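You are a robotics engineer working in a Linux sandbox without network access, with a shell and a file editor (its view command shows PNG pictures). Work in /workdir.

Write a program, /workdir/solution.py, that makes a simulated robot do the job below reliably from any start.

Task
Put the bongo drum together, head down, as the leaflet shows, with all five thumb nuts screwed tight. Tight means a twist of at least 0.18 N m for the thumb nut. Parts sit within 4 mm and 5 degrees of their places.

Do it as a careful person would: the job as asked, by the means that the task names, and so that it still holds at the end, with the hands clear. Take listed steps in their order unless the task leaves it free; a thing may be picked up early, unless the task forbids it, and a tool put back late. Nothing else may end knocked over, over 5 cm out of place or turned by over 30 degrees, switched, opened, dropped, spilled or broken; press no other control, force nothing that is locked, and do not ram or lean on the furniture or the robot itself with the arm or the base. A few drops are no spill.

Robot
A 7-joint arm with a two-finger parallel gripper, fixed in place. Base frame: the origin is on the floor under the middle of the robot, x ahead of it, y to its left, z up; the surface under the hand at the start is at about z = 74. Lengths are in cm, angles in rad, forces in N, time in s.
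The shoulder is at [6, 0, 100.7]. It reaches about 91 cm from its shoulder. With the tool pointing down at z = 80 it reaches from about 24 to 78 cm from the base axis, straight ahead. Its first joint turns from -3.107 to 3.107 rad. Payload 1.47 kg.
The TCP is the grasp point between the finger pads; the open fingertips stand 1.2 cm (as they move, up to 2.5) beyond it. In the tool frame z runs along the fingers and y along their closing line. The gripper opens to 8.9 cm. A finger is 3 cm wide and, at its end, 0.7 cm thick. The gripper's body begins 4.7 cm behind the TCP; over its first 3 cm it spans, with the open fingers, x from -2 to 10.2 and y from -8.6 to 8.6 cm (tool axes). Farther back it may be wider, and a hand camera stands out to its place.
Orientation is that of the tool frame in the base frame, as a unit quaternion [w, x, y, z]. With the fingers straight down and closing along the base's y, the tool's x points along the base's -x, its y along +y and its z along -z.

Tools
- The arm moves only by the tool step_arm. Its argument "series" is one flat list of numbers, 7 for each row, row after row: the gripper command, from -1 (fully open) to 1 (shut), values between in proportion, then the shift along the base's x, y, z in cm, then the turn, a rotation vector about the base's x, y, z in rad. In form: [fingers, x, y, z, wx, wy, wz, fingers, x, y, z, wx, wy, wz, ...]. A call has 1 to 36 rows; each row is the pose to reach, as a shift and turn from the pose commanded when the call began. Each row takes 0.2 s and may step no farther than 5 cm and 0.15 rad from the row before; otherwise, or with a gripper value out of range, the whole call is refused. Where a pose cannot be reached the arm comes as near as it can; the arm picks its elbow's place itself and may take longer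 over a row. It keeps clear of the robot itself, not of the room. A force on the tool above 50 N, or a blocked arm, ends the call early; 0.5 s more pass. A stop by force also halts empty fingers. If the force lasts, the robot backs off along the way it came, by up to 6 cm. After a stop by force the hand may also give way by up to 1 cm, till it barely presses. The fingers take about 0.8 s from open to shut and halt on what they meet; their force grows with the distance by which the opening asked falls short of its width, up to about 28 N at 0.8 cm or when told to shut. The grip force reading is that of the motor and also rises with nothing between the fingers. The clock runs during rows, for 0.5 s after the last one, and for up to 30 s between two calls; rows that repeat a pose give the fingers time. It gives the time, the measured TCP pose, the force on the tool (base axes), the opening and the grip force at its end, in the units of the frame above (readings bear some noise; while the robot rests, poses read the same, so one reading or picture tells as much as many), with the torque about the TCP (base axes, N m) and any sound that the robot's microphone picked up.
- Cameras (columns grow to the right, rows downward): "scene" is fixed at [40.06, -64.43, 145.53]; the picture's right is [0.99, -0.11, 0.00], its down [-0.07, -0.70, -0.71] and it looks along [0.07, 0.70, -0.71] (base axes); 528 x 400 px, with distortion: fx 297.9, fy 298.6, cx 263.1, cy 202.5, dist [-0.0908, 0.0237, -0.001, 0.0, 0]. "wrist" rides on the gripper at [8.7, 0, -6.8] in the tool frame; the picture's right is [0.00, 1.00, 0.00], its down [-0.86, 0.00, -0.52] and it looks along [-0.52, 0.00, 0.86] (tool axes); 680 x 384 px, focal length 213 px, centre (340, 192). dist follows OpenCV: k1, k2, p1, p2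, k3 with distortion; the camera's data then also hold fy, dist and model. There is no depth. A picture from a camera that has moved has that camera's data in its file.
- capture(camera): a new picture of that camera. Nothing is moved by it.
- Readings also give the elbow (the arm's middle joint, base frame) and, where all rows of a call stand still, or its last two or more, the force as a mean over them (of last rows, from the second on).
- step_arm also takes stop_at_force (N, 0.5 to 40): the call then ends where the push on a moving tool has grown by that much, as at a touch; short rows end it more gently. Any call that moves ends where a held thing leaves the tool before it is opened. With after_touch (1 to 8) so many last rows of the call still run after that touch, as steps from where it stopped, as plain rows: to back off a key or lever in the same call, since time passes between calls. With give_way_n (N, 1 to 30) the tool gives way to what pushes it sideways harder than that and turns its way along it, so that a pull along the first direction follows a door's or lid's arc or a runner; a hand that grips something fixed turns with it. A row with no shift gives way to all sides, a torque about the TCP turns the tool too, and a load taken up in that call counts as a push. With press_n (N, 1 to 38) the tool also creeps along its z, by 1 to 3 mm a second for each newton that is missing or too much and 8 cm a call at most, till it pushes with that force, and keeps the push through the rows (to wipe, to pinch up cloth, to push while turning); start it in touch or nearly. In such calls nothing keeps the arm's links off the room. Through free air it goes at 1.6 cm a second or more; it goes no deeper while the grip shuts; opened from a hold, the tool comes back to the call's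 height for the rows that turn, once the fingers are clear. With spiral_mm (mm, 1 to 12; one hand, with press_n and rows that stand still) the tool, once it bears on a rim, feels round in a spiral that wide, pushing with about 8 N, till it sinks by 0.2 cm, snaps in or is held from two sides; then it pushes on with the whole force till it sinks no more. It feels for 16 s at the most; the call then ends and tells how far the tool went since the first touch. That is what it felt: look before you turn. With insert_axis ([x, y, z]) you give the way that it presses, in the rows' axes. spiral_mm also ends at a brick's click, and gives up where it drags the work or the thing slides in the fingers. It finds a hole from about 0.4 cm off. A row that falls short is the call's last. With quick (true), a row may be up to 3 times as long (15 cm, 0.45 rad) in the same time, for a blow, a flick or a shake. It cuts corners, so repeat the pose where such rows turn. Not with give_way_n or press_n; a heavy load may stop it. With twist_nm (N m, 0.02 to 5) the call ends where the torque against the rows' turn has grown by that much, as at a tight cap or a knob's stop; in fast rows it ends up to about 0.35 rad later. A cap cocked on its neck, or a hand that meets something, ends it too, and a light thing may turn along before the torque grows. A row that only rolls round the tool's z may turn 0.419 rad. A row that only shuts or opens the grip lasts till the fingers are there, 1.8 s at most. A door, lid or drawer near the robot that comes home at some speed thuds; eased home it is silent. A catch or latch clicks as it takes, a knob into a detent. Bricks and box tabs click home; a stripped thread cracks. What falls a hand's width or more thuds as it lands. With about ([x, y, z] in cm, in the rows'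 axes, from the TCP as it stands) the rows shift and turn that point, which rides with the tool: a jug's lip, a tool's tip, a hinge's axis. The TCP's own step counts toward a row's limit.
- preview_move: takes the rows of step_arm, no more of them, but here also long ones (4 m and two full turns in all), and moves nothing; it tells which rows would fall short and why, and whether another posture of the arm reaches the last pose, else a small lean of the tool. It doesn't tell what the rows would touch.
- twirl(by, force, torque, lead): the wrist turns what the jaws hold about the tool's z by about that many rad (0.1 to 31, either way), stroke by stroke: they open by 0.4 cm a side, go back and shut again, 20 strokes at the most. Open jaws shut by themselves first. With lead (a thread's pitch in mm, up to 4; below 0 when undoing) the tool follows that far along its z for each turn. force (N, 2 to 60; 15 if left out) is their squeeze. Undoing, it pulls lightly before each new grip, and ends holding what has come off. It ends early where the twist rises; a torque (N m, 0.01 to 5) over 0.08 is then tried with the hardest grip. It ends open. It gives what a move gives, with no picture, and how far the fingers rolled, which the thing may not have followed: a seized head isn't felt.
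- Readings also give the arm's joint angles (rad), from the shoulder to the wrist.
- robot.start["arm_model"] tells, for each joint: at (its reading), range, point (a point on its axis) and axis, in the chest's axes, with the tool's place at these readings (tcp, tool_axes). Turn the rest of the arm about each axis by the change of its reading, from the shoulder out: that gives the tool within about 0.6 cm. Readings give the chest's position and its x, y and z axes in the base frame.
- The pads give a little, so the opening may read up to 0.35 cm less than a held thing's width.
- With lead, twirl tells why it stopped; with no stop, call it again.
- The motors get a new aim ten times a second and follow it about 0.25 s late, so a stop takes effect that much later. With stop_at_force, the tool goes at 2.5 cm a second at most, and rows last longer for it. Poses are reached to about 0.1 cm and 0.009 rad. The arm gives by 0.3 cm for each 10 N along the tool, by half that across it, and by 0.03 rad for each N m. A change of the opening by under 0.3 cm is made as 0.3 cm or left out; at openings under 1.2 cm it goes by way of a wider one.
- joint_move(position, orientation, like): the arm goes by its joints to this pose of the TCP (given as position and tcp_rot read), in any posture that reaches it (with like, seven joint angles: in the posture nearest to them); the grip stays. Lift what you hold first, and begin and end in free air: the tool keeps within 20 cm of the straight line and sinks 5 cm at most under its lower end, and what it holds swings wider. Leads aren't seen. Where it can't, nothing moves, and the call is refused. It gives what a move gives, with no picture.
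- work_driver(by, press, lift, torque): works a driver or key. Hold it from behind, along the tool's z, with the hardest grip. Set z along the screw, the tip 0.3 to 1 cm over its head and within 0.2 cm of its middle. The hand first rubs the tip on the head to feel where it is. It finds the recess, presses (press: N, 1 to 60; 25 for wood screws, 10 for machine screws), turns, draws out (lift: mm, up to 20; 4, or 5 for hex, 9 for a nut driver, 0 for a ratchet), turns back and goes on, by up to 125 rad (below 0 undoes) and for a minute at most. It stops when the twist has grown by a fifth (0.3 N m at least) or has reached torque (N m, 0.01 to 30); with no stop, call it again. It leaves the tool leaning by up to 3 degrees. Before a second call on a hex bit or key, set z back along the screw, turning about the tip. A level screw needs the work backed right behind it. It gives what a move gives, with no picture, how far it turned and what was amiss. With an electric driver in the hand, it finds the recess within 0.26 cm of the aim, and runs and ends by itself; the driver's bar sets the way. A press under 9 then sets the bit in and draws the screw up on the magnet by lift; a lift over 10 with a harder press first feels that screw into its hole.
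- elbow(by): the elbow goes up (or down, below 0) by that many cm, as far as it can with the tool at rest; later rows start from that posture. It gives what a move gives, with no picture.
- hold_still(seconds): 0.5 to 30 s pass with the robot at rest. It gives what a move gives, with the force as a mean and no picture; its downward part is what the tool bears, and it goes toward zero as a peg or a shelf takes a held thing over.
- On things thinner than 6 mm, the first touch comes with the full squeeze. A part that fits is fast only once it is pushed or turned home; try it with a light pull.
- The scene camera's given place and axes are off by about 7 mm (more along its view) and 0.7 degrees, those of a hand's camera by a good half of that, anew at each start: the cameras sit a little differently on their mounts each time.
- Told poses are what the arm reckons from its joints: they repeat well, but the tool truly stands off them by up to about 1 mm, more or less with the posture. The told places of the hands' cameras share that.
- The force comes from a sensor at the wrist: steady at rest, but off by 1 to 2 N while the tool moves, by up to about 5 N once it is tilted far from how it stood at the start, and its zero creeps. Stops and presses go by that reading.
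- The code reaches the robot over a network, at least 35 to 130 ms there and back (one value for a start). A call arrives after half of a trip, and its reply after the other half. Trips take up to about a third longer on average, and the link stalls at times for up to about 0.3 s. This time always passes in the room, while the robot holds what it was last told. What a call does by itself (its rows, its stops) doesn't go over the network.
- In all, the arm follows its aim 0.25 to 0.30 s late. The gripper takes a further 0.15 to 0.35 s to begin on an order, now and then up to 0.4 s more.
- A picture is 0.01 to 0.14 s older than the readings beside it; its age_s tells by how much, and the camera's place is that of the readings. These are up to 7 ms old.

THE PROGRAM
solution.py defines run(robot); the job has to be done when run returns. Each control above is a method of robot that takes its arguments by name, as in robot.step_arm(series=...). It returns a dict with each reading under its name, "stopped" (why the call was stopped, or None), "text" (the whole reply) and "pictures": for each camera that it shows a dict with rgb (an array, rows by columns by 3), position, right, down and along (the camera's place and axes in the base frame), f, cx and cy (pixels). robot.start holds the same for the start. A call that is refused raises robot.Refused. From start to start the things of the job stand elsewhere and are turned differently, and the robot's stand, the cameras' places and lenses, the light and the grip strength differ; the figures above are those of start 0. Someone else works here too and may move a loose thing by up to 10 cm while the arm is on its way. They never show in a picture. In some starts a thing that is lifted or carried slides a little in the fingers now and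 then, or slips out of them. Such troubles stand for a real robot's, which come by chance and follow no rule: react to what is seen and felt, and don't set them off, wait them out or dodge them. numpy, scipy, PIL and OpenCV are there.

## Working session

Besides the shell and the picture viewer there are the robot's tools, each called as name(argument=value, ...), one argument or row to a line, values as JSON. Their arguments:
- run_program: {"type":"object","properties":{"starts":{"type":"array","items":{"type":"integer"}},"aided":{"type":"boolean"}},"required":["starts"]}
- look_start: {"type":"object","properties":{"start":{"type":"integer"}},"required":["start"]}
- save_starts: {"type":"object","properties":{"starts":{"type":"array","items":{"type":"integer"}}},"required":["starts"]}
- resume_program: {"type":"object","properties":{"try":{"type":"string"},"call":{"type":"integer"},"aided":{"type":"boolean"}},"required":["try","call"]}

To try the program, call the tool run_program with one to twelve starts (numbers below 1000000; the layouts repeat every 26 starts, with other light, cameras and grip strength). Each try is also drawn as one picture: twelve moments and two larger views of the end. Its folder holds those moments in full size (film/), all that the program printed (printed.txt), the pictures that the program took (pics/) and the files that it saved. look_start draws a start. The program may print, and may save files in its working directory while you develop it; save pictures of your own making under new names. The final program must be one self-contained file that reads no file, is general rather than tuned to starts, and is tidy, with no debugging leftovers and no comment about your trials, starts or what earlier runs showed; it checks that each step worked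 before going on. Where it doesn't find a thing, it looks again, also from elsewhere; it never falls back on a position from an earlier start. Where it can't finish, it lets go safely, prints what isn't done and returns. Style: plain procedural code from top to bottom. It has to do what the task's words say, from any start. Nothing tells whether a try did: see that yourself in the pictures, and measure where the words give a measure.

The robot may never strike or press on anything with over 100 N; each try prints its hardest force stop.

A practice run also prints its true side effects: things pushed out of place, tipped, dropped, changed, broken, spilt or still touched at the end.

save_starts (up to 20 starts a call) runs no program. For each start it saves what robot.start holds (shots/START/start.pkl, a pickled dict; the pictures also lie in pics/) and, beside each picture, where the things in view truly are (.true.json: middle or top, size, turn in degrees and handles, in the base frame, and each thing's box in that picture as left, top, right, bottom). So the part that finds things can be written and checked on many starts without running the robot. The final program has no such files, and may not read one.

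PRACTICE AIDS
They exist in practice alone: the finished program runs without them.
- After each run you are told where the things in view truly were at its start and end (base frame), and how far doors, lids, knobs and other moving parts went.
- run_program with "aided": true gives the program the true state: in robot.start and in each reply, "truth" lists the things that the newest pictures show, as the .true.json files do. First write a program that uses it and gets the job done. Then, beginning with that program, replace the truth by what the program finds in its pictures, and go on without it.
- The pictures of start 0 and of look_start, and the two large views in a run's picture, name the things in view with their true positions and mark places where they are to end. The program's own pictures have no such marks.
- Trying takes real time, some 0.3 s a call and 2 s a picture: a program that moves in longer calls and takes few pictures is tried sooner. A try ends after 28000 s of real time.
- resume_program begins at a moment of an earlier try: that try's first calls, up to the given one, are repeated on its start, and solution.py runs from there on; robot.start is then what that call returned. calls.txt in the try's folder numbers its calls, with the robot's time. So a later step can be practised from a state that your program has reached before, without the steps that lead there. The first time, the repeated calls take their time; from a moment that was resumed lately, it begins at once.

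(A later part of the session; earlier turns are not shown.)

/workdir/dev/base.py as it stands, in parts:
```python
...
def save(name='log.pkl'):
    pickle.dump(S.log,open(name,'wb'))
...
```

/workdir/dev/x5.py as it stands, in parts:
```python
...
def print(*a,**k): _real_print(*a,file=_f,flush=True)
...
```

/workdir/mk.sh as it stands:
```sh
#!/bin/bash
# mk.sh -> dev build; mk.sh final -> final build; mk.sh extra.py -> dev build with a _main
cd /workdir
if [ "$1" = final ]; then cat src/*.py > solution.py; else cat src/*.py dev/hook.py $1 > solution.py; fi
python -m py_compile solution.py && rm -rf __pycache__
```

resume_program(
  try="023_start34",
  call=641,
  aided=true,
)

```text
start 34: the program ran to its end; ended at 1633 s after 93 calls; force stops 0; side effects: bongo nut0 was dropped, not set down; picture: runs/025_start34/film.png
truly, at the start (base frame, cm): drum hoop middle [11.0, 62.0, 82.4], turned -102.0 degrees; drum head middle [-19.5, 47.2, 74.9], turned -5.0 degrees; drum shell middle [-18.7, 68.3, 80.2], turned -85.0 degrees; bottom ring middle [41.7, 62.5, 74.9], turned -91.0 degrees; lug spacer middle [-5.6, 39.5, 74.4], turned -140.0 degrees; lug spacer middle [26.3, 53.6, 74.4], turned 108.0 degrees; lug spacer middle [39.1, 41.1, 74.4], turned -112.0 degrees; lug spacer middle [50.0, 36.1, 74.4], turned -104.0 degrees; lug spacer middle [51.9, 46.6, 74.4], turned 50.0 degrees; thumb nut middle [22.1, 44.5, 74.7], turned -149.0 degrees; thumb nut middle [60.2, 55.6, 74.7], turned 34.0 degrees; thumb nut middle [34.1, 40.4, 74.7], turned 107.0 degrees; thumb nut middle [42.4, 48.1, 74.7], turned -89.0 degrees; thumb nut middle [7.6, 41.3, 74.7], turned -75.0 degrees
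truly, at the end (base frame, cm): drum hoop middle [10.6, 57.6, 82.4], turned -106.0 degrees; drum head middle [9.8, 57.8, 75.5], turned 9.0 degrees; drum shell middle [9.8, 57.8, 81.1], turned -34.0 degrees; bottom ring middle [10.5, 58.7, 87.1], turned -34.0 degrees; lug spacer middle [17.0, 41.2, 74.4], turned 47.0 degrees; lug spacer middle [19.9, 55.0, 88.5], turned 26.0 degrees; thumb nut middle [7.6, 41.3, 74.7], turned -75.0 degrees; leaflet middle [-4.0, 88.7, 87.3], turned 0.0 degrees
target standing spacer [20.89 60.82]; target standing spacer [31.24 46.69]; target spacer [32.32 47.18]; fitted
```

resume_program(
  try="023_start36",
  call=924,
  aided=true,
)

```text
start 36: the program ran to its end; ended at 2462 s after 206 calls; force stops 0; side effects: bongo nut0 was dropped, not set down; picture: runs/026_start36/film.png
truly, at the start (base frame, cm): drum hoop middle [17.7, 50.4, 82.4], turned -178.0 degrees; drum head middle [-8.2, 35.1, 74.9], turned 110.0 degrees; drum shell middle [-6.1, 56.6, 80.2], turned 4.0 degrees; bottom ring middle [44.5, 53.5, 74.9], turned 0.0 degrees; lug spacer middle [60.2, 42.1, 74.4], turned -44.0 degrees; lug spacer middle [27.1, 34.0, 74.4], turned 166.0 degrees; lug spacer middle [49.3, 35.1, 74.4], turned -135.0 degrees; lug spacer middle [37.1, 39.1, 74.4], turned -172.0 degrees; lug spacer middle [59.0, 29.9, 74.4], turned 147.0 degrees; thumb nut middle [13.2, 30.1, 74.7], turned 173.0 degrees; thumb nut middle [68.1, 41.5, 74.7], turned -54.0 degrees; thumb nut middle [44.0, 32.7, 74.7], turned -146.0 degrees; thumb nut middle [50.3, 29.4, 74.7], turned -24.0 degrees; thumb nut middle [63.1, 55.3, 74.7], turned -110.0 degrees
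truly, at the end (base frame, cm): drum hoop middle [17.7, 50.4, 82.4], turned -178.0 degrees; drum head middle [17.6, 51.2, 75.5], turned -20.0 degrees; drum shell middle [17.6, 51.2, 81.1], turned 9.0 degrees; bottom ring middle [17.0, 52.0, 87.1], turned 38.0 degrees; lug spacer middle [60.2, 42.1, 74.4], turned -44.0 degrees; lug spacer middle [27.1, 34.0, 74.4], turned 166.0 degrees; lug spacer middle [31.2, 41.8, 74.4], turned 74.0 degrees; lug spacer middle [37.6, 39.3, 74.4], turned -172.0 degrees; lug spacer middle [27.6, 48.4, 88.5], turned -51.0 degrees; thumb nut middle [34.2, 32.7, 74.7], turned -34.0 degrees; thumb nut middle [68.1, 41.5, 74.7], turned -54.0 degrees; thumb nut middle [44.0, 32.7, 74.7], turned -146.0 degrees; thumb nut middle [50.3, 29.4, 74.7], turned -24.0 degrees; thumb nut middle [63.1, 55.3, 74.7], turned -110.0 degrees; leaflet middle [28.4, 79.0, 87.3], turned -3.0 degrees
target standing spacer [14.23 67.3 ]; at call 945 the fingers met something over the spacer
target standing spacer [14.24 67.34]; at call 968 the fingers met something over the spacer
target standing spacer [14.22 67.34]; at call 1027 the fingers met something over the spacer
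target standing spacer [14.23 67.34]; target standing spacer [ 1.35 47.81]; target spacer [ 0.28 47.28]; fitted
```

```bash
cd /workdir; grep -E "close_on>(travel|feel_down)|TROUBLE" runs/026_start36/out.txt | cut -c1-215 | head -12
```

```text
942 step_ >take>close_on>travel>move {'stop_at_force': 8} t 2105.3 [14.2, 67.24, 81.19] F [0.1, 0.5, 0.1] T [-0.03, 0.04, 0.04] w 3.8 q [1.1, 0.91, 0.41, 1.25, -0.02, 1.0, -1.45]  
945 step_ ke>close_on>feel_down>move {'stop_at_force': 4.0} t 2108.0 [14.25, 67.44, 78.92] F [0.4, 0.6, 0.0] T [-0.03, 0.08, 0.05] w 3.8 q [1.1, 0.95, 0.4, 1.24, -0.03, 0.96, -1.46] stopped in row 5: TOUCH 
TROUBLE the fingers met something over the spacer acer>bring>fetch>take>close_on
965 step_ >take>close_on>travel>move {'stop_at_force': 8} t 2157.3 [14.33, 67.27, 81.21] F [0.2, 0.7, 0.1] T [-0.06, 0.05, 0.03] w 3.8 q [1.1, 0.89, 0.4, 1.29, -0.01, 0.95, -1.39]  
968 step_ ke>close_on>feel_down>move {'stop_at_force': 4.0} t 2160.2 [14.31, 67.45, 78.51] F [0.1, 0.4, 0.1] T [-0.02, 0.03, 0.02] w 3.8 q [1.1, 0.96, 0.41, 1.24, -0.04, 0.96, -1.45] stopped in row 6: TOUCH 
TROUBLE the fingers met something over the spacer acer>bring>fetch>take>close_on
1024 step_ >take>close_on>travel>move {'stop_at_force': 8} t 2262.0 [14.24, 67.33, 80.87] F [0.0, 0.5, 0.3] T [-0.04, 0.05, 0.0] w 3.8 q [0.95, 1.14, 0.97, 1.1, -0.89, 1.3, 0.55]  
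1027 step_ ke>close_on>feel_down>move {'stop_at_force': 4.0} t 2264.2 [14.21, 67.39, 79.73] F [0.2, 0.3, -0.1] T [-0.01, 0.07, 0.01] w 3.8 q [0.95, 1.15, 0.96, 1.12, -0.9, 1.26, 0.58] stopped in row 2: TOUCH 
TROUBLE the fingers met something over the spacer acer>bring>fetch>take>close_on
1047 step_ >take>close_on>travel>move {'stop_at_force': 8} t 2317.3 [14.22, 67.36, 81.22] F [-0.1, 0.9, 0.0] T [-0.08, 0.03, 0.05] w 3.8 q [1.1, 0.91, 0.41, 1.25, -0.03, 0.99, -1.44]  
1050 step_ ke>close_on>feel_down>move {'stop_at_force': 4.0} t 2320.6 [14.29, 67.39, 77.21] F [0.2, 0.8, 0.0] T [-0.08, 0.05, 0.04] w 3.8 q [1.1, 0.98, 0.4, 1.24, -0.04, 0.94, -1.46]  
1076 step_ >take>close_on>travel>move {'stop_at_force': 8} t 2372.4 [1.37, 47.78, 81.12] F [0.1, 0.3, 0.2] T [0.0, 0.05, -0.01] w 3.76 q [0.73, 0.74, 1.14, 1.95, -0.8, 1.2, 0.06]  
```

```bash
cd /workdir; ./mk.sh final; wc -l solution.py; grep -nE "truth|pickle|open\(|DEV|print\(" solution.py; python -m pyflakes solution.py 2>/dev/null | head; cp solution.py dev/final_a.py
```

```text
1425 solution.py
735:def footprint(shape, where):
824:    lift, load = CARRY - part.pose[2, 3], footprint(part.shape, part.pose)
919:    taken = np.vstack([footprint(part.kind, part.pose) for part in parts])
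1174:        gap, spot = clearance(footprint(part.kind, where), everything()), where[:3, 3]
1179:    plans = (plan_putting(where, everything(), 4.0, footprint(part.kind, where), room=0.7) for where in places)
1240:               + 3 / (clearance(footprint("hoop", shifted(job.hoop.pose, *pull)), job.loose) + 0.3))
1419:            print("Trouble:", trouble)
1423:        print("Not done:", ", ".join(step[0] for step in steps_left()))
1425:        print("The drum is together, and its nuts are tight.")
```

run_program(
  starts=[100,101,102,103,104,105,106,107,108,109,110,111],
)

```text
start 100: the program ran to its end; ended at 1806 s after 553 calls; force stops 0; side effects: none; picture: runs/027_start100/film.png
truly, at the start (base frame, cm): drum hoop middle [17.7, 51.0, 82.4], turned 2.0 degrees; drum head middle [-4.0, 40.1, 74.9], turned 2.0 degrees; drum shell middle [-10.9, 61.6, 80.2], turned -81.0 degrees; bottom ring middle [47.8, 59.7, 74.9], turned 0.0 degrees; lug spacer middle [27.2, 70.0, 74.4], turned -21.0 degrees; lug spacer middle [64.5, 43.3, 74.4], turned -161.0 degrees; lug spacer middle [52.5, 35.7, 74.4], turned -25.0 degrees; lug spacer middle [38.5, 37.6, 74.4], turned -177.0 degrees; lug spacer middle [43.8, 36.0, 74.4], turned -23.0 degrees; thumb nut middle [20.6, 35.3, 74.7], turned 126.0 degrees; thumb nut middle [57.1, 35.9, 74.7], turned 93.0 degrees; thumb nut middle [39.9, 43.6, 74.7], turned -119.0 degrees; thumb nut middle [53.4, 43.5, 74.7], turned 91.0 degrees; thumb nut middle [26.3, 34.4, 74.7], turned -10.0 degrees
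truly, at the end (base frame, cm): drum hoop middle [17.4, 50.3, 82.4], turned -3.0 degrees; drum head middle [17.4, 49.7, 75.5], turned -61.0 degrees; drum shell middle [17.3, 49.6, 81.1], turned -105.0 degrees; bottom ring middle [17.3, 50.5, 87.1], turned -3.0 degrees; lug spacer middle [27.3, 52.3, 88.5], turned 145.0 degrees; lug spacer middle [17.8, 59.9, 88.5], turned 24.0 degrees; thumb nut middle [10.8, 41.4, 89.7], turned 26.0 degrees; thumb nut middle [17.8, 59.9, 89.7], turned 50.0 degrees; thumb nut middle [7.6, 53.2, 89.7], turned -96.0 degrees; thumb nut middle [23.0, 40.8, 89.7], turned 98.0 degrees; thumb nut middle [27.4, 52.3, 89.7], turned 112.0 degrees; leaflet middle [24.9, 84.9, 87.3], turned 4.0 degrees
The drum is together, and its nuts are tight.

start 101: the program ran to its end; ended at 2230 s after 791 calls; force stops 0; side effects: none; picture: runs/027_start101/film.png
truly, at the start (base frame, cm): drum hoop middle [14.9, 53.9, 82.4], turned 6.0 degrees; drum head middle [-11.9, 39.8, 74.9], turned 104.0 degrees; drum shell middle [-17.7, 61.2, 80.2], turned 0.0 degrees; bottom ring middle [43.4, 60.3, 74.9], turned 4.0 degrees; lug spacer middle [28.2, 35.7, 74.4], turned -23.0 degrees; lug spacer middle [55.1, 46.0, 74.4], turned 12.0 degrees; lug spacer middle [52.8, 36.3, 74.4], turned -141.0 degrees; lug spacer middle [31.7, 43.9, 74.4], turned 126.0 degrees; lug spacer middle [47.3, 35.2, 74.4], turned -76.0 degrees; thumb nut middle [2.7, 39.1, 74.7], turned 5.0 degrees; thumb nut middle [43.6, 41.6, 74.7], turned 7.0 degrees; thumb nut middle [9.0, 33.4, 74.7], turned 61.0 degrees; thumb nut middle [15.5, 34.5, 74.7], turned -172.0 degrees; thumb nut middle [51.0, 41.2, 74.7], turned -6.0 degrees
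truly, at the end (base frame, cm): drum hoop middle [14.2, 53.2, 82.4], turned 3.0 degrees; drum head middle [14.1, 52.4, 75.5], turned 84.0 degrees; drum shell middle [14.3, 52.5, 81.1], turned -42.0 degrees; bottom ring middle [14.1, 53.5, 87.1], turned 3.0 degrees; lug spacer middle [13.7, 62.8, 88.5], turned -97.0 degrees; lug spacer middle [20.7, 44.4, 88.5], turned -156.0 degrees; lug spacer middle [23.8, 56.1, 88.5], turned -17.0 degrees; thumb nut middle [13.7, 62.8, 89.7], turned -88.0 degrees; thumb nut middle [8.5, 43.7, 89.7], turned -110.0 degrees; thumb nut middle [4.2, 55.2, 89.7], turned 40.0 degrees; thumb nut middle [23.9, 56.1, 89.7], turned 102.0 degrees; thumb nut middle [20.7, 44.3, 89.7], turned 15.0 degrees; leaflet middle [3.4, 83.1, 87.3], turned -6.0 degrees
Trouble: the head has slipped from the fingers
Trouble: the shell isn't where it was
Trouble: the spacer has slipped from the fingers
Trouble: the nut has slipped from the fingers
Trouble: the nut has slipped from the fingers
Trouble: the nut has slipped from the fingers
The drum is together, and its nuts are tight.

start 102: the program ran to its end; ended at 1731 s after 519 calls; force stops 0; side effects: none; picture: runs/027_start102/film.png
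truly, at the start (base frame, cm): drum hoop middle [3.7, 54.2, 82.4], turned 172.0 degrees; drum head middle [-22.1, 33.8, 74.9], turned 116.0 degrees; drum shell middle [-22.1, 58.6, 80.2], turned -5.0 degrees; bottom ring middle [35.4, 54.4, 74.9], turned 2.0 degrees; lug spacer middle [-0.5, 25.3, 74.4], turned 21.0 degrees; lug spacer middle [4.3, 38.4, 74.4], turned -107.0 degrees; lug spacer middle [33.1, 31.4, 74.4], turned -150.0 degrees; lug spacer middle [22.0, 29.5, 74.4], turned -100.0 degrees; lug spacer middle [54.5, 38.3, 74.4], turned -172.0 degrees; thumb nut middle [49.6, 32.3, 74.7], turned -137.0 degrees; thumb nut middle [14.9, 38.2, 74.7], turned 84.0 degrees; thumb nut middle [29.6, 36.4, 74.7], turned 21.0 degrees; thumb nut middle [42.0, 34.3, 74.7], turned -143.0 degrees; thumb nut middle [58.7, 44.5, 74.7], turned -144.0 degrees
truly, at the end (base frame, cm): drum hoop middle [2.6, 53.3, 82.4], turned 172.0 degrees; drum head middle [2.7, 54.1, 75.5], turned 31.0 degrees; drum shell middle [2.8, 54.1, 81.1], turned -23.0 degrees; bottom ring middle [2.2, 55.0, 87.1], turned 28.0 degrees; lug spacer middle [12.1, 49.6, 88.5], turned -4.0 degrees; lug spacer middle [-2.1, 63.3, 88.5], turned -125.0 degrees; lug spacer middle [10.0, 61.6, 88.5], turned -82.0 degrees; thumb nut middle [10.0, 61.6, 89.7], turned -168.0 degrees; thumb nut middle [12.1, 49.5, 89.7], turned 118.0 degrees; thumb nut middle [-2.1, 63.3, 89.7], turned 45.0 degrees; thumb nut middle [1.3, 43.8, 89.7], turned -106.0 degrees; thumb nut middle [-7.5, 52.3, 89.7], turned 136.0 degrees; leaflet middle [13.0, 82.1, 87.3], turned 0.0 degrees
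The drum is together, and its nuts are tight.

start 103: the program ran to its end; ended at 1841 s after 533 calls; force stops 0; side effects: none; picture: runs/027_start103/film.png
truly, at the start (base frame, cm): drum hoop middle [42.8, -14.0, 82.4], turned -90.0 degrees; drum head middle [32.3, 11.7, 74.9], turned 9.0 degrees; drum shell middle [53.0, 9.7, 80.2], turned -97.0 degrees; bottom ring middle [48.7, -52.0, 74.9], turned -13.0 degrees; lug spacer middle [26.6, -8.2, 74.4], turned -63.0 degrees; lug spacer middle [23.6, -36.1, 74.4], turned -105.0 degrees; lug spacer middle [28.0, -58.8, 74.4], turned 20.0 degrees; lug spacer middle [31.0, -48.2, 74.4], turned -66.0 degrees; lug spacer middle [31.8, -65.5, 74.4], turned -106.0 degrees; thumb nut middle [41.1, -28.8, 74.7], turned -92.0 degrees; thumb nut middle [32.2, -32.1, 74.7], turned 33.0 degrees; thumb nut middle [25.3, -47.5, 74.7], turned 38.0 degrees; thumb nut middle [24.3, -18.8, 74.7], turned -29.0 degrees; thumb nut middle [29.1, -53.6, 74.7], turned 98.0 degrees
truly, at the end (base frame, cm): drum hoop middle [42.7, -14.0, 82.4], turned -95.0 degrees; drum head middle [42.1, -13.9, 75.5], turned -55.0 degrees; drum shell middle [42.1, -14.0, 81.1], turned -112.0 degrees; bottom ring middle [41.2, -13.3, 87.1], turned 49.0 degrees; lug spacer middle [44.3, -24.1, 88.5], turned 78.0 degrees; lug spacer middle [33.0, -19.3, 88.5], turned 162.0 degrees; thumb nut middle [33.0, -19.2, 89.7], turned -114.0 degrees; thumb nut middle [34.1, -7.1, 89.7], turned 49.0 degrees; thumb nut middle [44.2, -24.1, 89.7], turned 14.0 degrees; thumb nut middle [52.3, -14.9, 89.7], turned -126.0 degrees; thumb nut middle [46.1, -4.4, 89.7], turned 105.0 degrees; leaflet middle [76.4, -10.2, 87.3],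 turned -87.0 degrees
truly, parts that move: card box lid flap turns from 90 (shut) to 0 (open) degrees: 0 at the start, 0 to 0 on the way, 0 at the end; card box right lid wing turns from 90 (shut) to 0 (open) degrees: 0 at the start, 0 to 0 on the way, 0 at the end; card box lid turns from 90 (shut) to 0 (open) degrees: 0 at the start, 0 to 0 on the way, 0 at the end
The drum is together, and its nuts are tight.

start 104: the program ran to its end; ended at 1721 s after 500 calls; force stops 0; side effects: none; picture: runs/027_start104/film.png
truly, at the start (base frame, cm): drum hoop middle [46.5, 30.3, 82.4], turned 48.0 degrees; drum head middle [18.1, 39.5, 74.9], turned -50.0 degrees; drum shell middle [32.4, 53.4, 80.2], turned -39.0 degrees; bottom ring middle [66.9, 15.9, 74.9], turned -46.0 degrees; lug spacer middle [40.5, 8.1, 74.4], turned 71.0 degrees; lug spacer middle [28.8, 25.6, 74.4], turned 65.0 degrees; lug spacer middle [30.3, 15.3, 74.4], turned -131.0 degrees; lug spacer middle [31.3, 35.5, 74.4], turned 121.0 degrees; lug spacer middle [54.4, -4.0, 74.4], turned -122.0 degrees; thumb nut middle [26.0, 30.2, 74.7], turned -136.0 degrees; thumb nut middle [62.6, -7.3, 74.7], turned 9.0 degrees; thumb nut middle [54.9, 4.3, 74.7], turned -176.0 degrees; thumb nut middle [37.5, 13.3, 74.7], turned 92.0 degrees; thumb nut middle [47.3, 3.7, 74.7], turned -59.0 degrees
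truly, at the end (base frame, cm): drum hoop middle [47.1, 29.8, 82.4], turned 46.0 degrees; drum head middle [47.8, 29.3, 75.5], turned 102.0 degrees; drum shell middle [47.7, 29.4, 81.1], turned -39.0 degrees; bottom ring middle [48.2, 30.2, 87.1], turned -26.0 degrees; lug spacer middle [52.2, 38.6, 88.5], turned 149.0 degrees; lug spacer middle [57.9, 27.9, 88.5], turned -20.0 degrees; lug spacer middle [49.5, 19.1, 88.5], turned -3.0 degrees; thumb nut middle [40.2, 36.5, 89.7], turned -167.0 degrees; thumb nut middle [38.5, 24.3, 89.7], turned -95.0 degrees; thumb nut middle [52.2, 38.6, 89.7], turned -154.0 degrees; thumb nut middle [58.0, 27.8, 89.7], turned 105.0 degrees; thumb nut middle [49.5, 19.0, 89.7], turned -61.0 degrees; leaflet middle [61.2, 60.0, 87.3], turned -47.0 degrees
The drum is together, and its nuts are tight.

start 105: the program ran to its end; ended at 1775 s after 544 calls; force stops 0; side effects: none; picture: runs/027_start105/film.png
truly, at the start (base frame, cm): drum hoop middle [32.8, 34.9, 82.4], turned -138.0 degrees; drum head middle [12.3, 50.4, 74.9], turned -38.0 degrees; drum shell middle [29.2, 74.7, 80.2], turned 179.0 degrees; bottom ring middle [63.2, 22.2, 74.9], turned -44.0 degrees; lug spacer middle [45.6, 5.8, 74.4], turned -161.0 degrees; lug spacer middle [43.1, 2.2, 74.4], turned 157.0 degrees; lug spacer middle [50.9, 1.2, 74.4], turned -179.0 degrees; lug spacer middle [53.5, 11.0, 74.4], turned 146.0 degrees; lug spacer middle [63.7, -3.3, 74.4], turned -6.0 degrees; thumb nut middle [43.6, 13.3, 74.7], turned 123.0 degrees; thumb nut middle [60.9, -12.4, 74.7], turned -140.0 degrees; thumb nut middle [51.9, 41.8, 74.7], turned 6.0 degrees; thumb nut middle [68.4, 2.0, 74.7], turned 52.0 degrees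; thumb nut middle [59.2, 3.3, 74.7], turned 15.0 degrees
truly, at the end (base frame, cm): drum hoop middle [32.8, 35.1, 82.4], turned -139.0 degrees; drum head middle [32.3, 35.7, 75.5], turned -102.0 degrees; drum shell middle [32.3, 35.8, 81.1], turned -176.0 degrees; bottom ring middle [33.3, 36.2, 87.1], turned -67.0 degrees; lug spacer middle [39.1, 27.9, 88.5], turned -166.0 degrees; lug spacer middle [41.8, 39.7, 88.5], turned 176.0 degrees; thumb nut middle [22.2, 38.0, 89.7], turned 174.0 degrees; thumb nut middle [27.0, 26.7, 89.7], turned 148.0 degrees; thumb nut middle [41.9, 39.8, 89.7], turned -5.0 degrees; thumb nut middle [31.3, 46.0, 89.7], turned -56.0 degrees; thumb nut middle [39.2, 27.9, 89.7], turned 29.0 degrees; leaflet middle [61.4, 57.6, 87.3], turned -41.0 degrees
Trouble: the shell isn't where it was
The drum is together, and its nuts are tight.

start 106: the program ran to its end; ended at 2062 s after 682 calls; force stops 0; side effects: none; picture: runs/027_start106/film.png
truly, at the start (base frame, cm): drum hoop middle [23.0, 56.1, 82.4], turned 8.0 degrees; drum head middle [-4.2, 42.3, 74.9], turned 89.0 degrees; drum shell middle [-9.8, 68.8, 80.2], turned 10.0 degrees; bottom ring middle [52.4, 59.9, 74.9], turned 178.0 degrees; lug spacer middle [48.3, 41.1, 74.4], turned 69.0 degrees; lug spacer middle [24.2, 39.4, 74.4], turned 72.0 degrees; lug spacer middle [63.8, 33.2, 74.4], turned -107.0 degrees; lug spacer middle [30.3, 35.2, 74.4], turned -90.0 degrees; lug spacer middle [55.0, 41.3, 74.4], turned -8.0 degrees; thumb nut middle [31.7, 41.0, 74.7], turned 91.0 degrees; thumb nut middle [42.3, 45.0, 74.7], turned 165.0 degrees; thumb nut middle [60.3, 41.1, 74.7], turned 54.0 degrees; thumb nut middle [36.5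, 36.2, 74.7], turned 150.0 degrees; thumb nut middle [43.7, 34.5, 74.7], turned 0.0 degrees
truly, at the end (base frame, cm): drum hoop middle [22.6, 55.9, 82.4], turned 8.0 degrees; drum head middle [22.7, 55.2, 75.5], turned 2.0 degrees; drum shell middle [22.7, 55.1, 81.1], turned -9.0 degrees; bottom ring middle [22.3, 54.2, 87.1], turned 153.0 degrees; lug spacer middle [32.0, 59.7, 88.5], turned 160.0 degrees; lug spacer middle [21.2, 65.4, 88.5], turned -33.0 degrees; lug spacer middle [30.0, 47.7, 88.5], turned 87.0 degrees; thumb nut middle [32.1, 59.7, 89.7], turned 97.0 degrees; thumb nut middle [21.3, 65.4, 89.7], turned 177.0 degrees; thumb nut middle [17.9, 45.9, 89.7], turned 110.0 degrees; thumb nut middle [12.5, 56.9, 89.7], turned -154.0 degrees; thumb nut middle [30.0, 47.6, 89.7], turned 8.0 degrees; leaflet middle [32.5, 83.1, 87.3], turned 0.0 degrees
Trouble: the shell has slipped from the fingers
Trouble: the nut isn't where it was
Trouble: the nut has slipped from the fingers
Trouble: the nut isn't where it was
The drum is together, and its nuts are tight.

start 107: the program ran to its end; ended at 1807 s after 550 calls; force stops 0; side effects: none; picture: runs/027_start107/film.png
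truly, at the start (base frame, cm): drum hoop middle [13.5, 51.6, 82.4], turned 1.0 degrees; drum head middle [-12.8, 40.4, 74.9], turned 20.0 degrees; drum shell middle [-18.4, 64.9, 80.2], turned -90.0 degrees; bottom ring middle [40.0, 47.2, 74.9], turned -1.0 degrees; lug spacer middle [44.1, 27.7, 74.4], turned -16.0 degrees; lug spacer middle [20.6, 29.0, 74.4], turned 83.0 degrees; lug spacer middle [39.1, 28.9, 74.4], turned -40.0 degrees; lug spacer middle [2.9, 31.3, 74.4], turned -136.0 degrees; lug spacer middle [58.5, 38.2, 74.4], turned -6.0 degrees; thumb nut middle [30.0, 24.1, 74.7], turned -78.0 degrees; thumb nut middle [29.2, 32.0, 74.7], turned -90.0 degrees; thumb nut middle [48.9, 61.8, 74.7], turned 94.0 degrees; thumb nut middle [8.6, 31.3, 74.7], turned -127.0 degrees; thumb nut middle [56.4, 50.9, 74.7], turned -137.0 degrees
truly, at the end (base frame, cm): drum hoop middle [13.4, 51.3, 82.4], turned 0.0 degrees; drum head middle [13.4, 50.6, 75.5], turned -76.0 degrees; drum shell middle [13.3, 50.6, 81.1], turned -127.0 degrees; bottom ring middle [13.3, 51.4, 87.1], turned 0.0 degrees; lug spacer middle [13.5, 60.9, 88.5], turned 133.0 degrees; lug spacer middle [23.2, 53.7, 88.5], turned 142.0 degrees; thumb nut middle [19.5, 42.0, 89.7], turned -74.0 degrees; thumb nut middle [3.5, 53.7, 89.7], turned -68.0 degrees; thumb nut middle [7.2, 42.1, 89.7], turned 110.0 degrees; thumb nut middle [23.3, 53.6, 89.7], turned -168.0 degrees; thumb nut middle [13.5, 60.9, 89.7], turned -164.0 degrees; leaflet middle [14.6, 76.6, 87.3], turned -7.0 degrees
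Trouble: the nut has slipped from the fingers
The drum is together, and its nuts are tight.

start 108: the program ran to its end; ended at 1704 s after 507 calls; force stops 0; side effects: none; picture: runs/027_start108/film.png
truly, at the start (base frame, cm): drum hoop middle [48.8, -11.3, 82.4], turned 94.0 degrees; drum head middle [28.7, 15.1, 74.9], turned -143.0 degrees; drum shell middle [52.9, 19.5, 80.2], turned -88.0 degrees; bottom ring middle [48.5, -35.5, 74.9], turned -90.0 degrees; lug spacer middle [31.8, -17.2, 74.4], turned 18.0 degrees; lug spacer middle [23.0, -1.8, 74.4], turned -86.0 degrees; lug spacer middle [30.6, -57.6, 74.4], turned 168.0 degrees; lug spacer middle [23.0, -28.4, 74.4], turned 12.0 degrees; lug spacer middle [33.0, -38.3, 74.4], turned -134.0 degrees; thumb nut middle [23.4, -22.9, 74.7], turned 97.0 degrees; thumb nut middle [34.2, -4.9, 74.7], turned -172.0 degrees; thumb nut middle [34.1, -30.2, 74.7], turned 145.0 degrees; thumb nut middle [30.1, -43.6, 74.7], turned -130.0 degrees; thumb nut middle [24.9, -9.3, 74.7], turned -97.0 degrees; leaflet middle [74.9, -19.2, 87.3], turned -83.0 degrees
truly, at the end (base frame, cm): drum hoop middle [48.7, -11.1, 82.4], turned 92.0 degrees; drum head middle [49.4, -11.2, 75.5], turned 124.0 degrees; drum shell middle [49.4, -11.2, 81.1], turned -147.0 degrees; bottom ring middle [50.3, -10.5, 87.1], turned -51.0 degrees; lug spacer middle [58.2, -16.9, 88.5], turned 106.0 degrees; lug spacer middle [46.7, -21.1, 88.5], turned 65.0 degrees; thumb nut middle [45.9, -1.3, 89.7], turned 143.0 degrees; thumb nut middle [58.2, -16.8, 89.7], turned 58.0 degrees; thumb nut middle [57.7, -4.6, 89.7], turned 170.0 degrees; thumb nut middle [39.1, -11.5, 89.7], turned -101.0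 degrees; thumb nut middle [46.7, -21.1, 89.7], turned 135.0 degrees; leaflet middle [74.9, -19.2, 87.3], turned -83.0 degrees
The drum is together, and its nuts are tight.

start 109: the program ran to its end; ended at 2274 s after 1124 calls; force stops 0; side effects: none; picture: runs/027_start109/film.png
truly, at the start (base frame, cm): drum hoop middle [23.4, 50.7, 82.4], turned 16.0 degrees; drum head middle [-5.5, 35.8, 74.9], turned 12.0 degrees; drum shell middle [-9.0, 58.9, 80.2], turned -23.0 degrees; bottom ring middle [50.7, 52.9, 74.9], turned 5.0 degrees; lug spacer middle [29.5, 29.3, 74.4], turned -158.0 degrees; lug spacer middle [44.2, 35.0, 74.4], turned -155.0 degrees; lug spacer middle [35.7, 32.1, 74.4], turned 58.0 degrees; lug spacer middle [70.4, 45.5, 74.4], turned -105.0 degrees; lug spacer middle [65.5, 33.9, 74.4], turned 12.0 degrees; thumb nut middle [8.0, 33.2, 74.7], turned -152.0 degrees; thumb nut middle [60.8, 34.4, 74.7], turned -108.0 degrees; thumb nut middle [23.3, 27.7, 74.7], turned 83.0 degrees; thumb nut middle [61.3, 27.9, 74.7], turned 175.0 degrees; thumb nut middle [54.7, 34.3, 74.7], turned -126.0 degrees
truly, at the end (base frame, cm): drum hoop middle [23.2, 50.8, 82.4], turned 17.0 degrees; drum head middle [23.4, 50.1, 75.5], turned -103.0 degrees; drum shell middle [23.5, 50.0, 81.1], turned -42.0 degrees; bottom ring middle [23.1, 50.9, 87.1], turned 17.0 degrees; lug spacer middle [32.0, 56.0, 88.5], turned -116.0 degrees; lug spacer middle [20.0, 40.2, 88.5], turned -59.0 degrees; lug spacer middle [31.7, 43.8, 88.5], turned -70.0 degrees; thumb nut middle [32.0, 55.9, 89.7], turned 180.0 degrees; thumb nut middle [20.4, 59.9, 89.7], turned -75.0 degrees; thumb nut middle [13.0, 50.2, 89.7], turned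 111.0 degrees; thumb nut middle [31.7, 43.7, 89.7], turned 121.0 degrees
Trouble: the nut isn't where it was
Trouble: the nut has slipped from the fingers
Trouble: no loose nut is to be seen
Trouble: no loose nut is to be seen
Trouble: no loose nut is to be seen
Trouble: no loose nut is to be seen
Trouble: no loose nut is to be seen
Trouble: no loose nut is to be seen
Not done: fitting nut 4, checking nut 1, checking nut 3, checking nut 5, checking nut 2, checking nut 4

start 110: the program ran to its end; ended at 1929 s after 569 calls; force stops 0; side effects: none; picture: runs/027_start110/film.png
truly, at the start (base frame, cm): drum hoop middle [46.4, -4.4, 82.4], turned -31.0 degrees; drum head middle [29.7, 25.2, 74.9], turned -160.0 degrees; drum shell middle [61.6, 24.7, 80.2], turned -109.0 degrees; bottom ring middle [48.8, -35.0, 74.9], turned 88.0 degrees; lug spacer middle [23.7, -16.0, 74.4], turned -80.0 degrees; lug spacer middle [25.5, -3.0, 74.4], turned -46.0 degrees; lug spacer middle [33.5, -39.8, 74.4], turned -24.0 degrees; lug spacer middle [23.8, -45.5, 74.4], turned 175.0 degrees; lug spacer middle [34.0, -33.5, 74.4], turned 73.0 degrees; thumb nut middle [28.9, -43.1, 74.7], turned 3.0 degrees; thumb nut middle [32.4, -26.4, 74.7], turned -142.0 degrees; thumb nut middle [35.8, -51.0, 74.7], turned 91.0 degrees; thumb nut middle [29.8, -60.8, 74.7], turned 131.0 degrees; thumb nut middle [29.2, -36.2, 74.7], turned 176.0 degrees; plain castor middle [34.5, -69.6, 78.2], turned -90.0 degrees
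truly, at the end (base frame, cm): drum hoop middle [46.2, -4.1, 82.4], turned -33.0 degrees; drum head middle [46.0, -4.8, 75.5], turned 44.0 degrees; drum shell middle [45.9, -4.9, 81.1], turned -157.0 degrees; bottom ring middle [45.0, -5.2, 87.1], turned 111.0 degrees; lug spacer middle [55.9, -7.5, 88.5], turned -169.0 degrees; lug spacer middle [46.5, -15.2, 88.5], turned 130.0 degrees; lug spacer middle [36.2, -8.6, 88.5], turned 33.0 degrees; thumb nut middle [46.4, -15.2, 89.7], turned 32.0 degrees; thumb nut middle [55.9, -7.5, 89.7], turned -121.0 degrees; thumb nut middle [36.1, -8.6, 89.7], turned 129.0 degrees; thumb nut middle [51.4, 3.9, 89.7], turned 60.0 degrees; thumb nut middle [39.2, 3.2, 89.7], turned -124.0 degrees; leaflet middle [77.2, -12.0, 87.3], turned -90.0 degrees
truly, parts that move: card box lid flap turns from 90 (shut) to 0 (open) degrees: 0 at the start, 0 to 0 on the way, 0 at the end
The drum is together, and its nuts are tight.

start 111: the program ran to its end; ended at 1756 s after 549 calls; force stops 0; side effects: none; picture: runs/027_start111/film.png
truly, at the start (base frame, cm): drum hoop middle [6.2, 46.0, 82.4], turned 1.0 degrees; drum head middle [-23.2, 35.4, 74.9], turned -113.0 degrees; drum shell middle [-19.9, 57.5, 80.2], turned 175.0 degrees; bottom ring middle [31.1, 52.2, 74.9], turned 1.0 degrees; lug spacer middle [33.5, 33.4, 74.4], turned -116.0 degrees; lug spacer middle [55.6, 33.5, 74.4], turned 32.0 degrees; lug spacer middle [45.0, 28.8, 74.4], turned -121.0 degrees; lug spacer middle [46.0, 46.1, 74.4], turned -144.0 degrees; lug spacer middle [40.6, 32.3, 74.4], turned -163.0 degrees; thumb nut middle [5.7, 62.6, 74.7], turned 70.0 degrees; thumb nut middle [21.2, 33.1, 74.7],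 turned 21.0 degrees; thumb nut middle [0.1, 31.2, 74.7], turned 145.0 degrees; thumb nut middle [55.9, 39.9, 74.7], turned -11.0 degrees; thumb nut middle [28.4, 29.5, 74.7], turned -152.0 degrees
truly, at the end (base frame, cm): drum hoop middle [6.1, 45.9, 82.4], turned 2.0 degrees; drum head middle [6.1, 45.2, 75.5], turned -144.0 degrees; drum shell middle [6.2, 45.1, 81.1], turned 132.0 degrees; bottom ring middle [6.0, 46.2, 87.1], turned 2.0 degrees; lug spacer middle [5.8, 55.5, 88.5], turned -57.0 degrees; lug spacer middle [15.9, 48.7, 88.5], turned 174.0 degrees; thumb nut middle [12.5, 36.9, 89.7], turned -65.0 degrees; thumb nut middle [-3.9, 48.1, 89.7], turned 5.0 degrees; thumb nut middle [0.2, 36.5, 89.7], turned 136.0 degrees; thumb nut middle [5.8, 55.5, 89.7], turned -101.0 degrees; thumb nut middle [15.9, 48.6, 89.7], turned 75.0 degrees; leaflet middle [11.9, 78.2, 87.3], turned -5.0 degrees
The drum is together, and its nuts are tight.
```

```bash
cd /workdir; ls runs | tail -15; ls runs/027_start109 runs/027_start109/film; cat runs/027_start109/printed.txt; ls runs/027_start109/pics | wc -l; cmp solution.py dev/final_a.py && echo same
```

```text
024_start30
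025_start34
026_start36
027_start100
027_start101
027_start102
027_start103
027_start104
027_start105
027_start106
027_start107
027_start108
027_start109
027_start110
027_start111
runs/027_start109:
calls.txt
film
film.png
pics
printed.txt
solution.py

runs/027_start109/film:
00_0s.png
01_49s.png
02_110s.png
03_179s.png
04_252s.png
05_401s.png
06_614s.png
07_1034s.png
08_1284s.png
09_1612s.png
10_1884s.png
11_2274s.png
Trouble: the nut isn't where it was
Trouble: the nut has slipped from the fingers
Trouble: no loose nut is to be seen
Trouble: no loose nut is to be seen
Trouble: no loose nut is to be seen
Trouble: no loose nut is to be seen
Trouble: no loose nut is to be seen
Trouble: no loose nut is to be seen
Not done: fitting nut 4, checking nut 1, checking nut 3, checking nut 5, checking nut 2, checking nut 4
900
same
```

View /workdir/runs/027_start109/film.png

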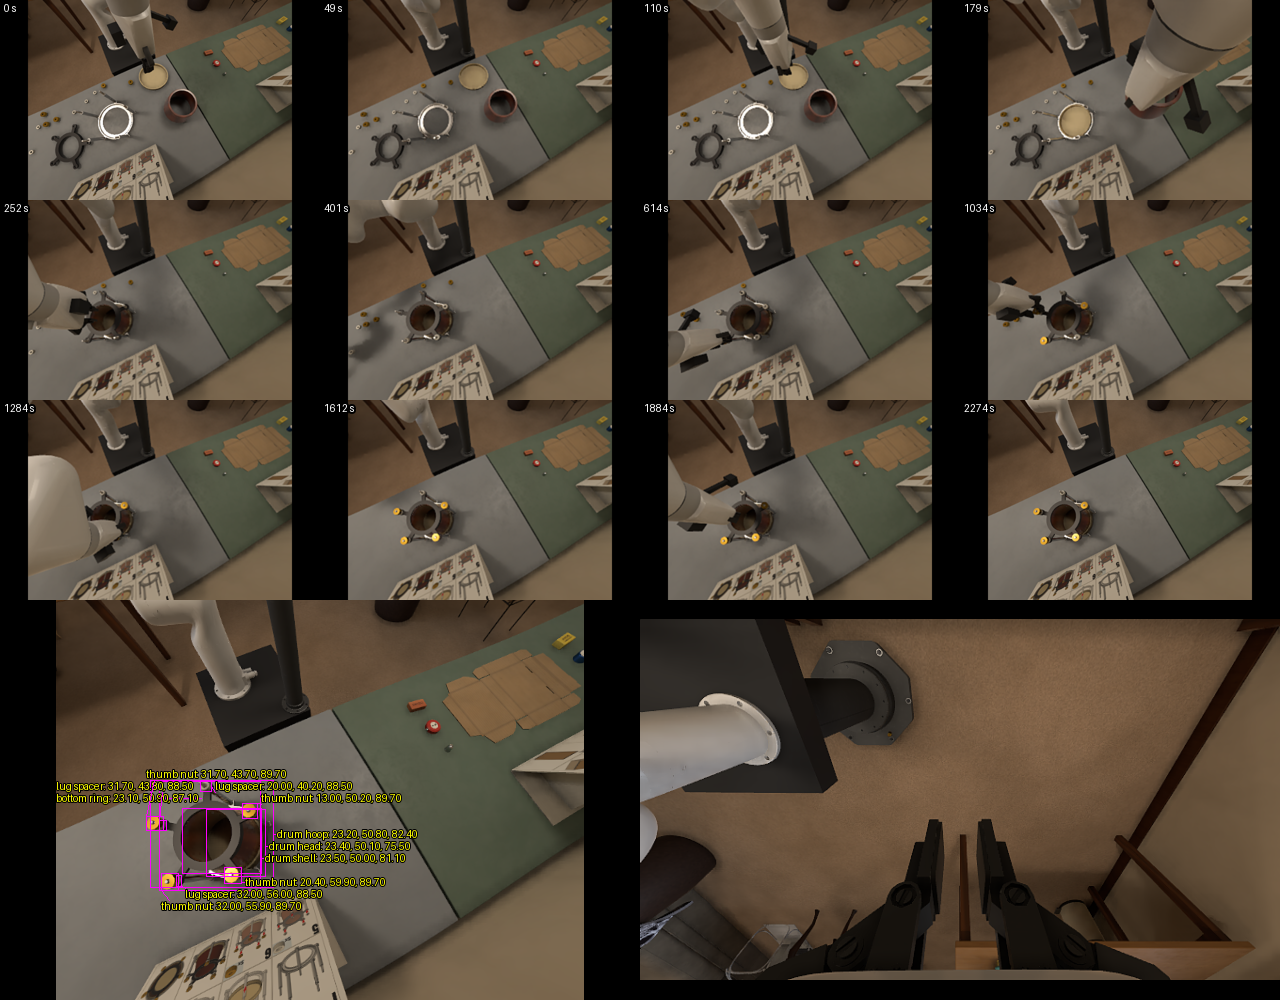

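```bash
cd /workdir; ls runs/027_start109/pics | tail -8; cut -c1-170 runs/027_start109/calls.txt | wc -l; grep -n "twirl" runs/027_start109/calls.txt | cut -c1-140 | tail -30; python - <<'E'
from PIL import Image
im=Image.open('runs/027_start109/film.png'); print(im.size)
im.crop((810,630,930,760)).resize((840,910),Image.LANCZOS).save('/tmp/z109.png')
E
```

```text
993_wrist.json
993_wrist.png
995_wrist.json
995_wrist.png
997_wrist.json
997_wrist.png
999_wrist.json
999_wrist.png
1124
300:300 613.8 s twirl
301:301 675.1 s twirl
302:302 708.8 s twirl
332:332 821.4 s twirl
333:333 885.4 s twirl
334:334 919.5 s twirl
365:365 1033.9 s twirl
366:366 1096.8 s twirl
367:367 1131.5 s twirl
416:416 1283.7 s twirl
417:417 1347.3 s twirl
418:418 1380.9 s twirl
(1280, 1000)
```

View /tmp/z109.png

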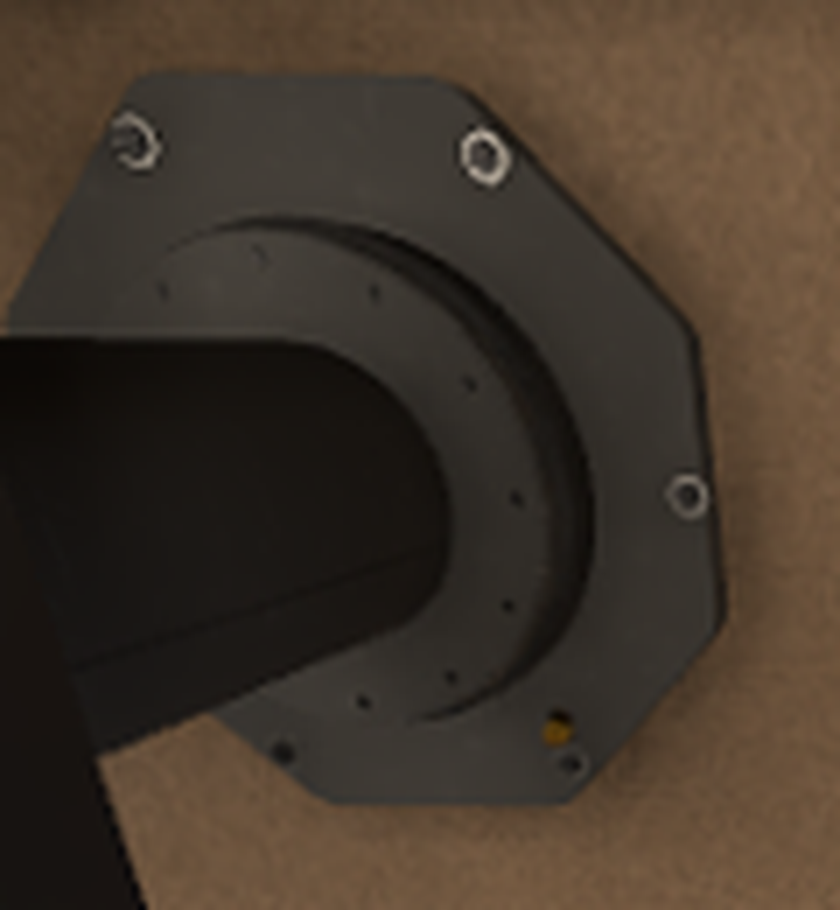

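```bash
cd /workdir; sed -n 418,470p runs/027_start109/calls.txt | cut -c1-200; python - <<'E'
import json,glob,os
fs=sorted(glob.glob('runs/027_start109/pics/*_wrist.json'),key=lambda f:int(os.path.basename(f).split('_')[0]))
print(len(fs)); print(open(fs[0]).read()[:800])
E
```

```text
418 1380.9 s twirl
419 1382.2 s step_arm
420 1383.4 s step_arm
421 1385.4 s joint_move
422 1387.3 s joint_move
423 1387.5 s capture
424 1390.7 s joint_move
425 1390.8 s capture
426 1394.0 s joint_move
427 1394.1 s capture
428 1398.2 s step_arm
429 1401.3 s joint_move
430 1408.3 s step_arm
431 1408.4 s capture
432 1409.7 s step_arm
433 1411.9 s step_arm
434 1413.4 s step_arm
435 1414.9 s step_arm
436 1415.0 s capture
437 1417.2 s step_arm
438 1418.9 s joint_move
439 1420.4 s step_arm
440 1423.9 s joint_move
441 1424.0 s capture
442 1426.6 s joint_move
443 1426.7 s capture
444 1429.4 s joint_move
445 1429.5 s capture
446 1432.2 s joint_move
447 1432.3 s capture
448 1434.0 s joint_move
449 1434.1 s capture
450 1437.3 s joint_move
451 1437.4 s capture
452 1440.7 s joint_move
453 1440.8 s capture
454 1446.7 s step_arm
455 1449.9 s joint_move
456 1453.1 s joint_move
457 1453.2 s capture
458 1454.5 s joint_move
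459 1454.7 s capture
460 1456.8 s joint_move
461 1456.9 s capture
462 1458.2 s joint_move
463 1458.3 s capture
464 1459.6 s joint_move
465 1459.7 s capture
466 1461.8 s joint_move
467 1461.9 s capture
468 1463.2 s joint_move
469 1463.3 s capture
470 1464.7 s joint_move
449
{"position": [-8.75, 42.65, 108.87], "right": [-0.0014, 1.0, -0.0003], "down": [0.856, 0.0013, 0.517], "along": [0.517, 0.0005, -0.856], "f": 213.0, "cx": 340.0, "cy": 192.0, "age_s": 0.025}
```

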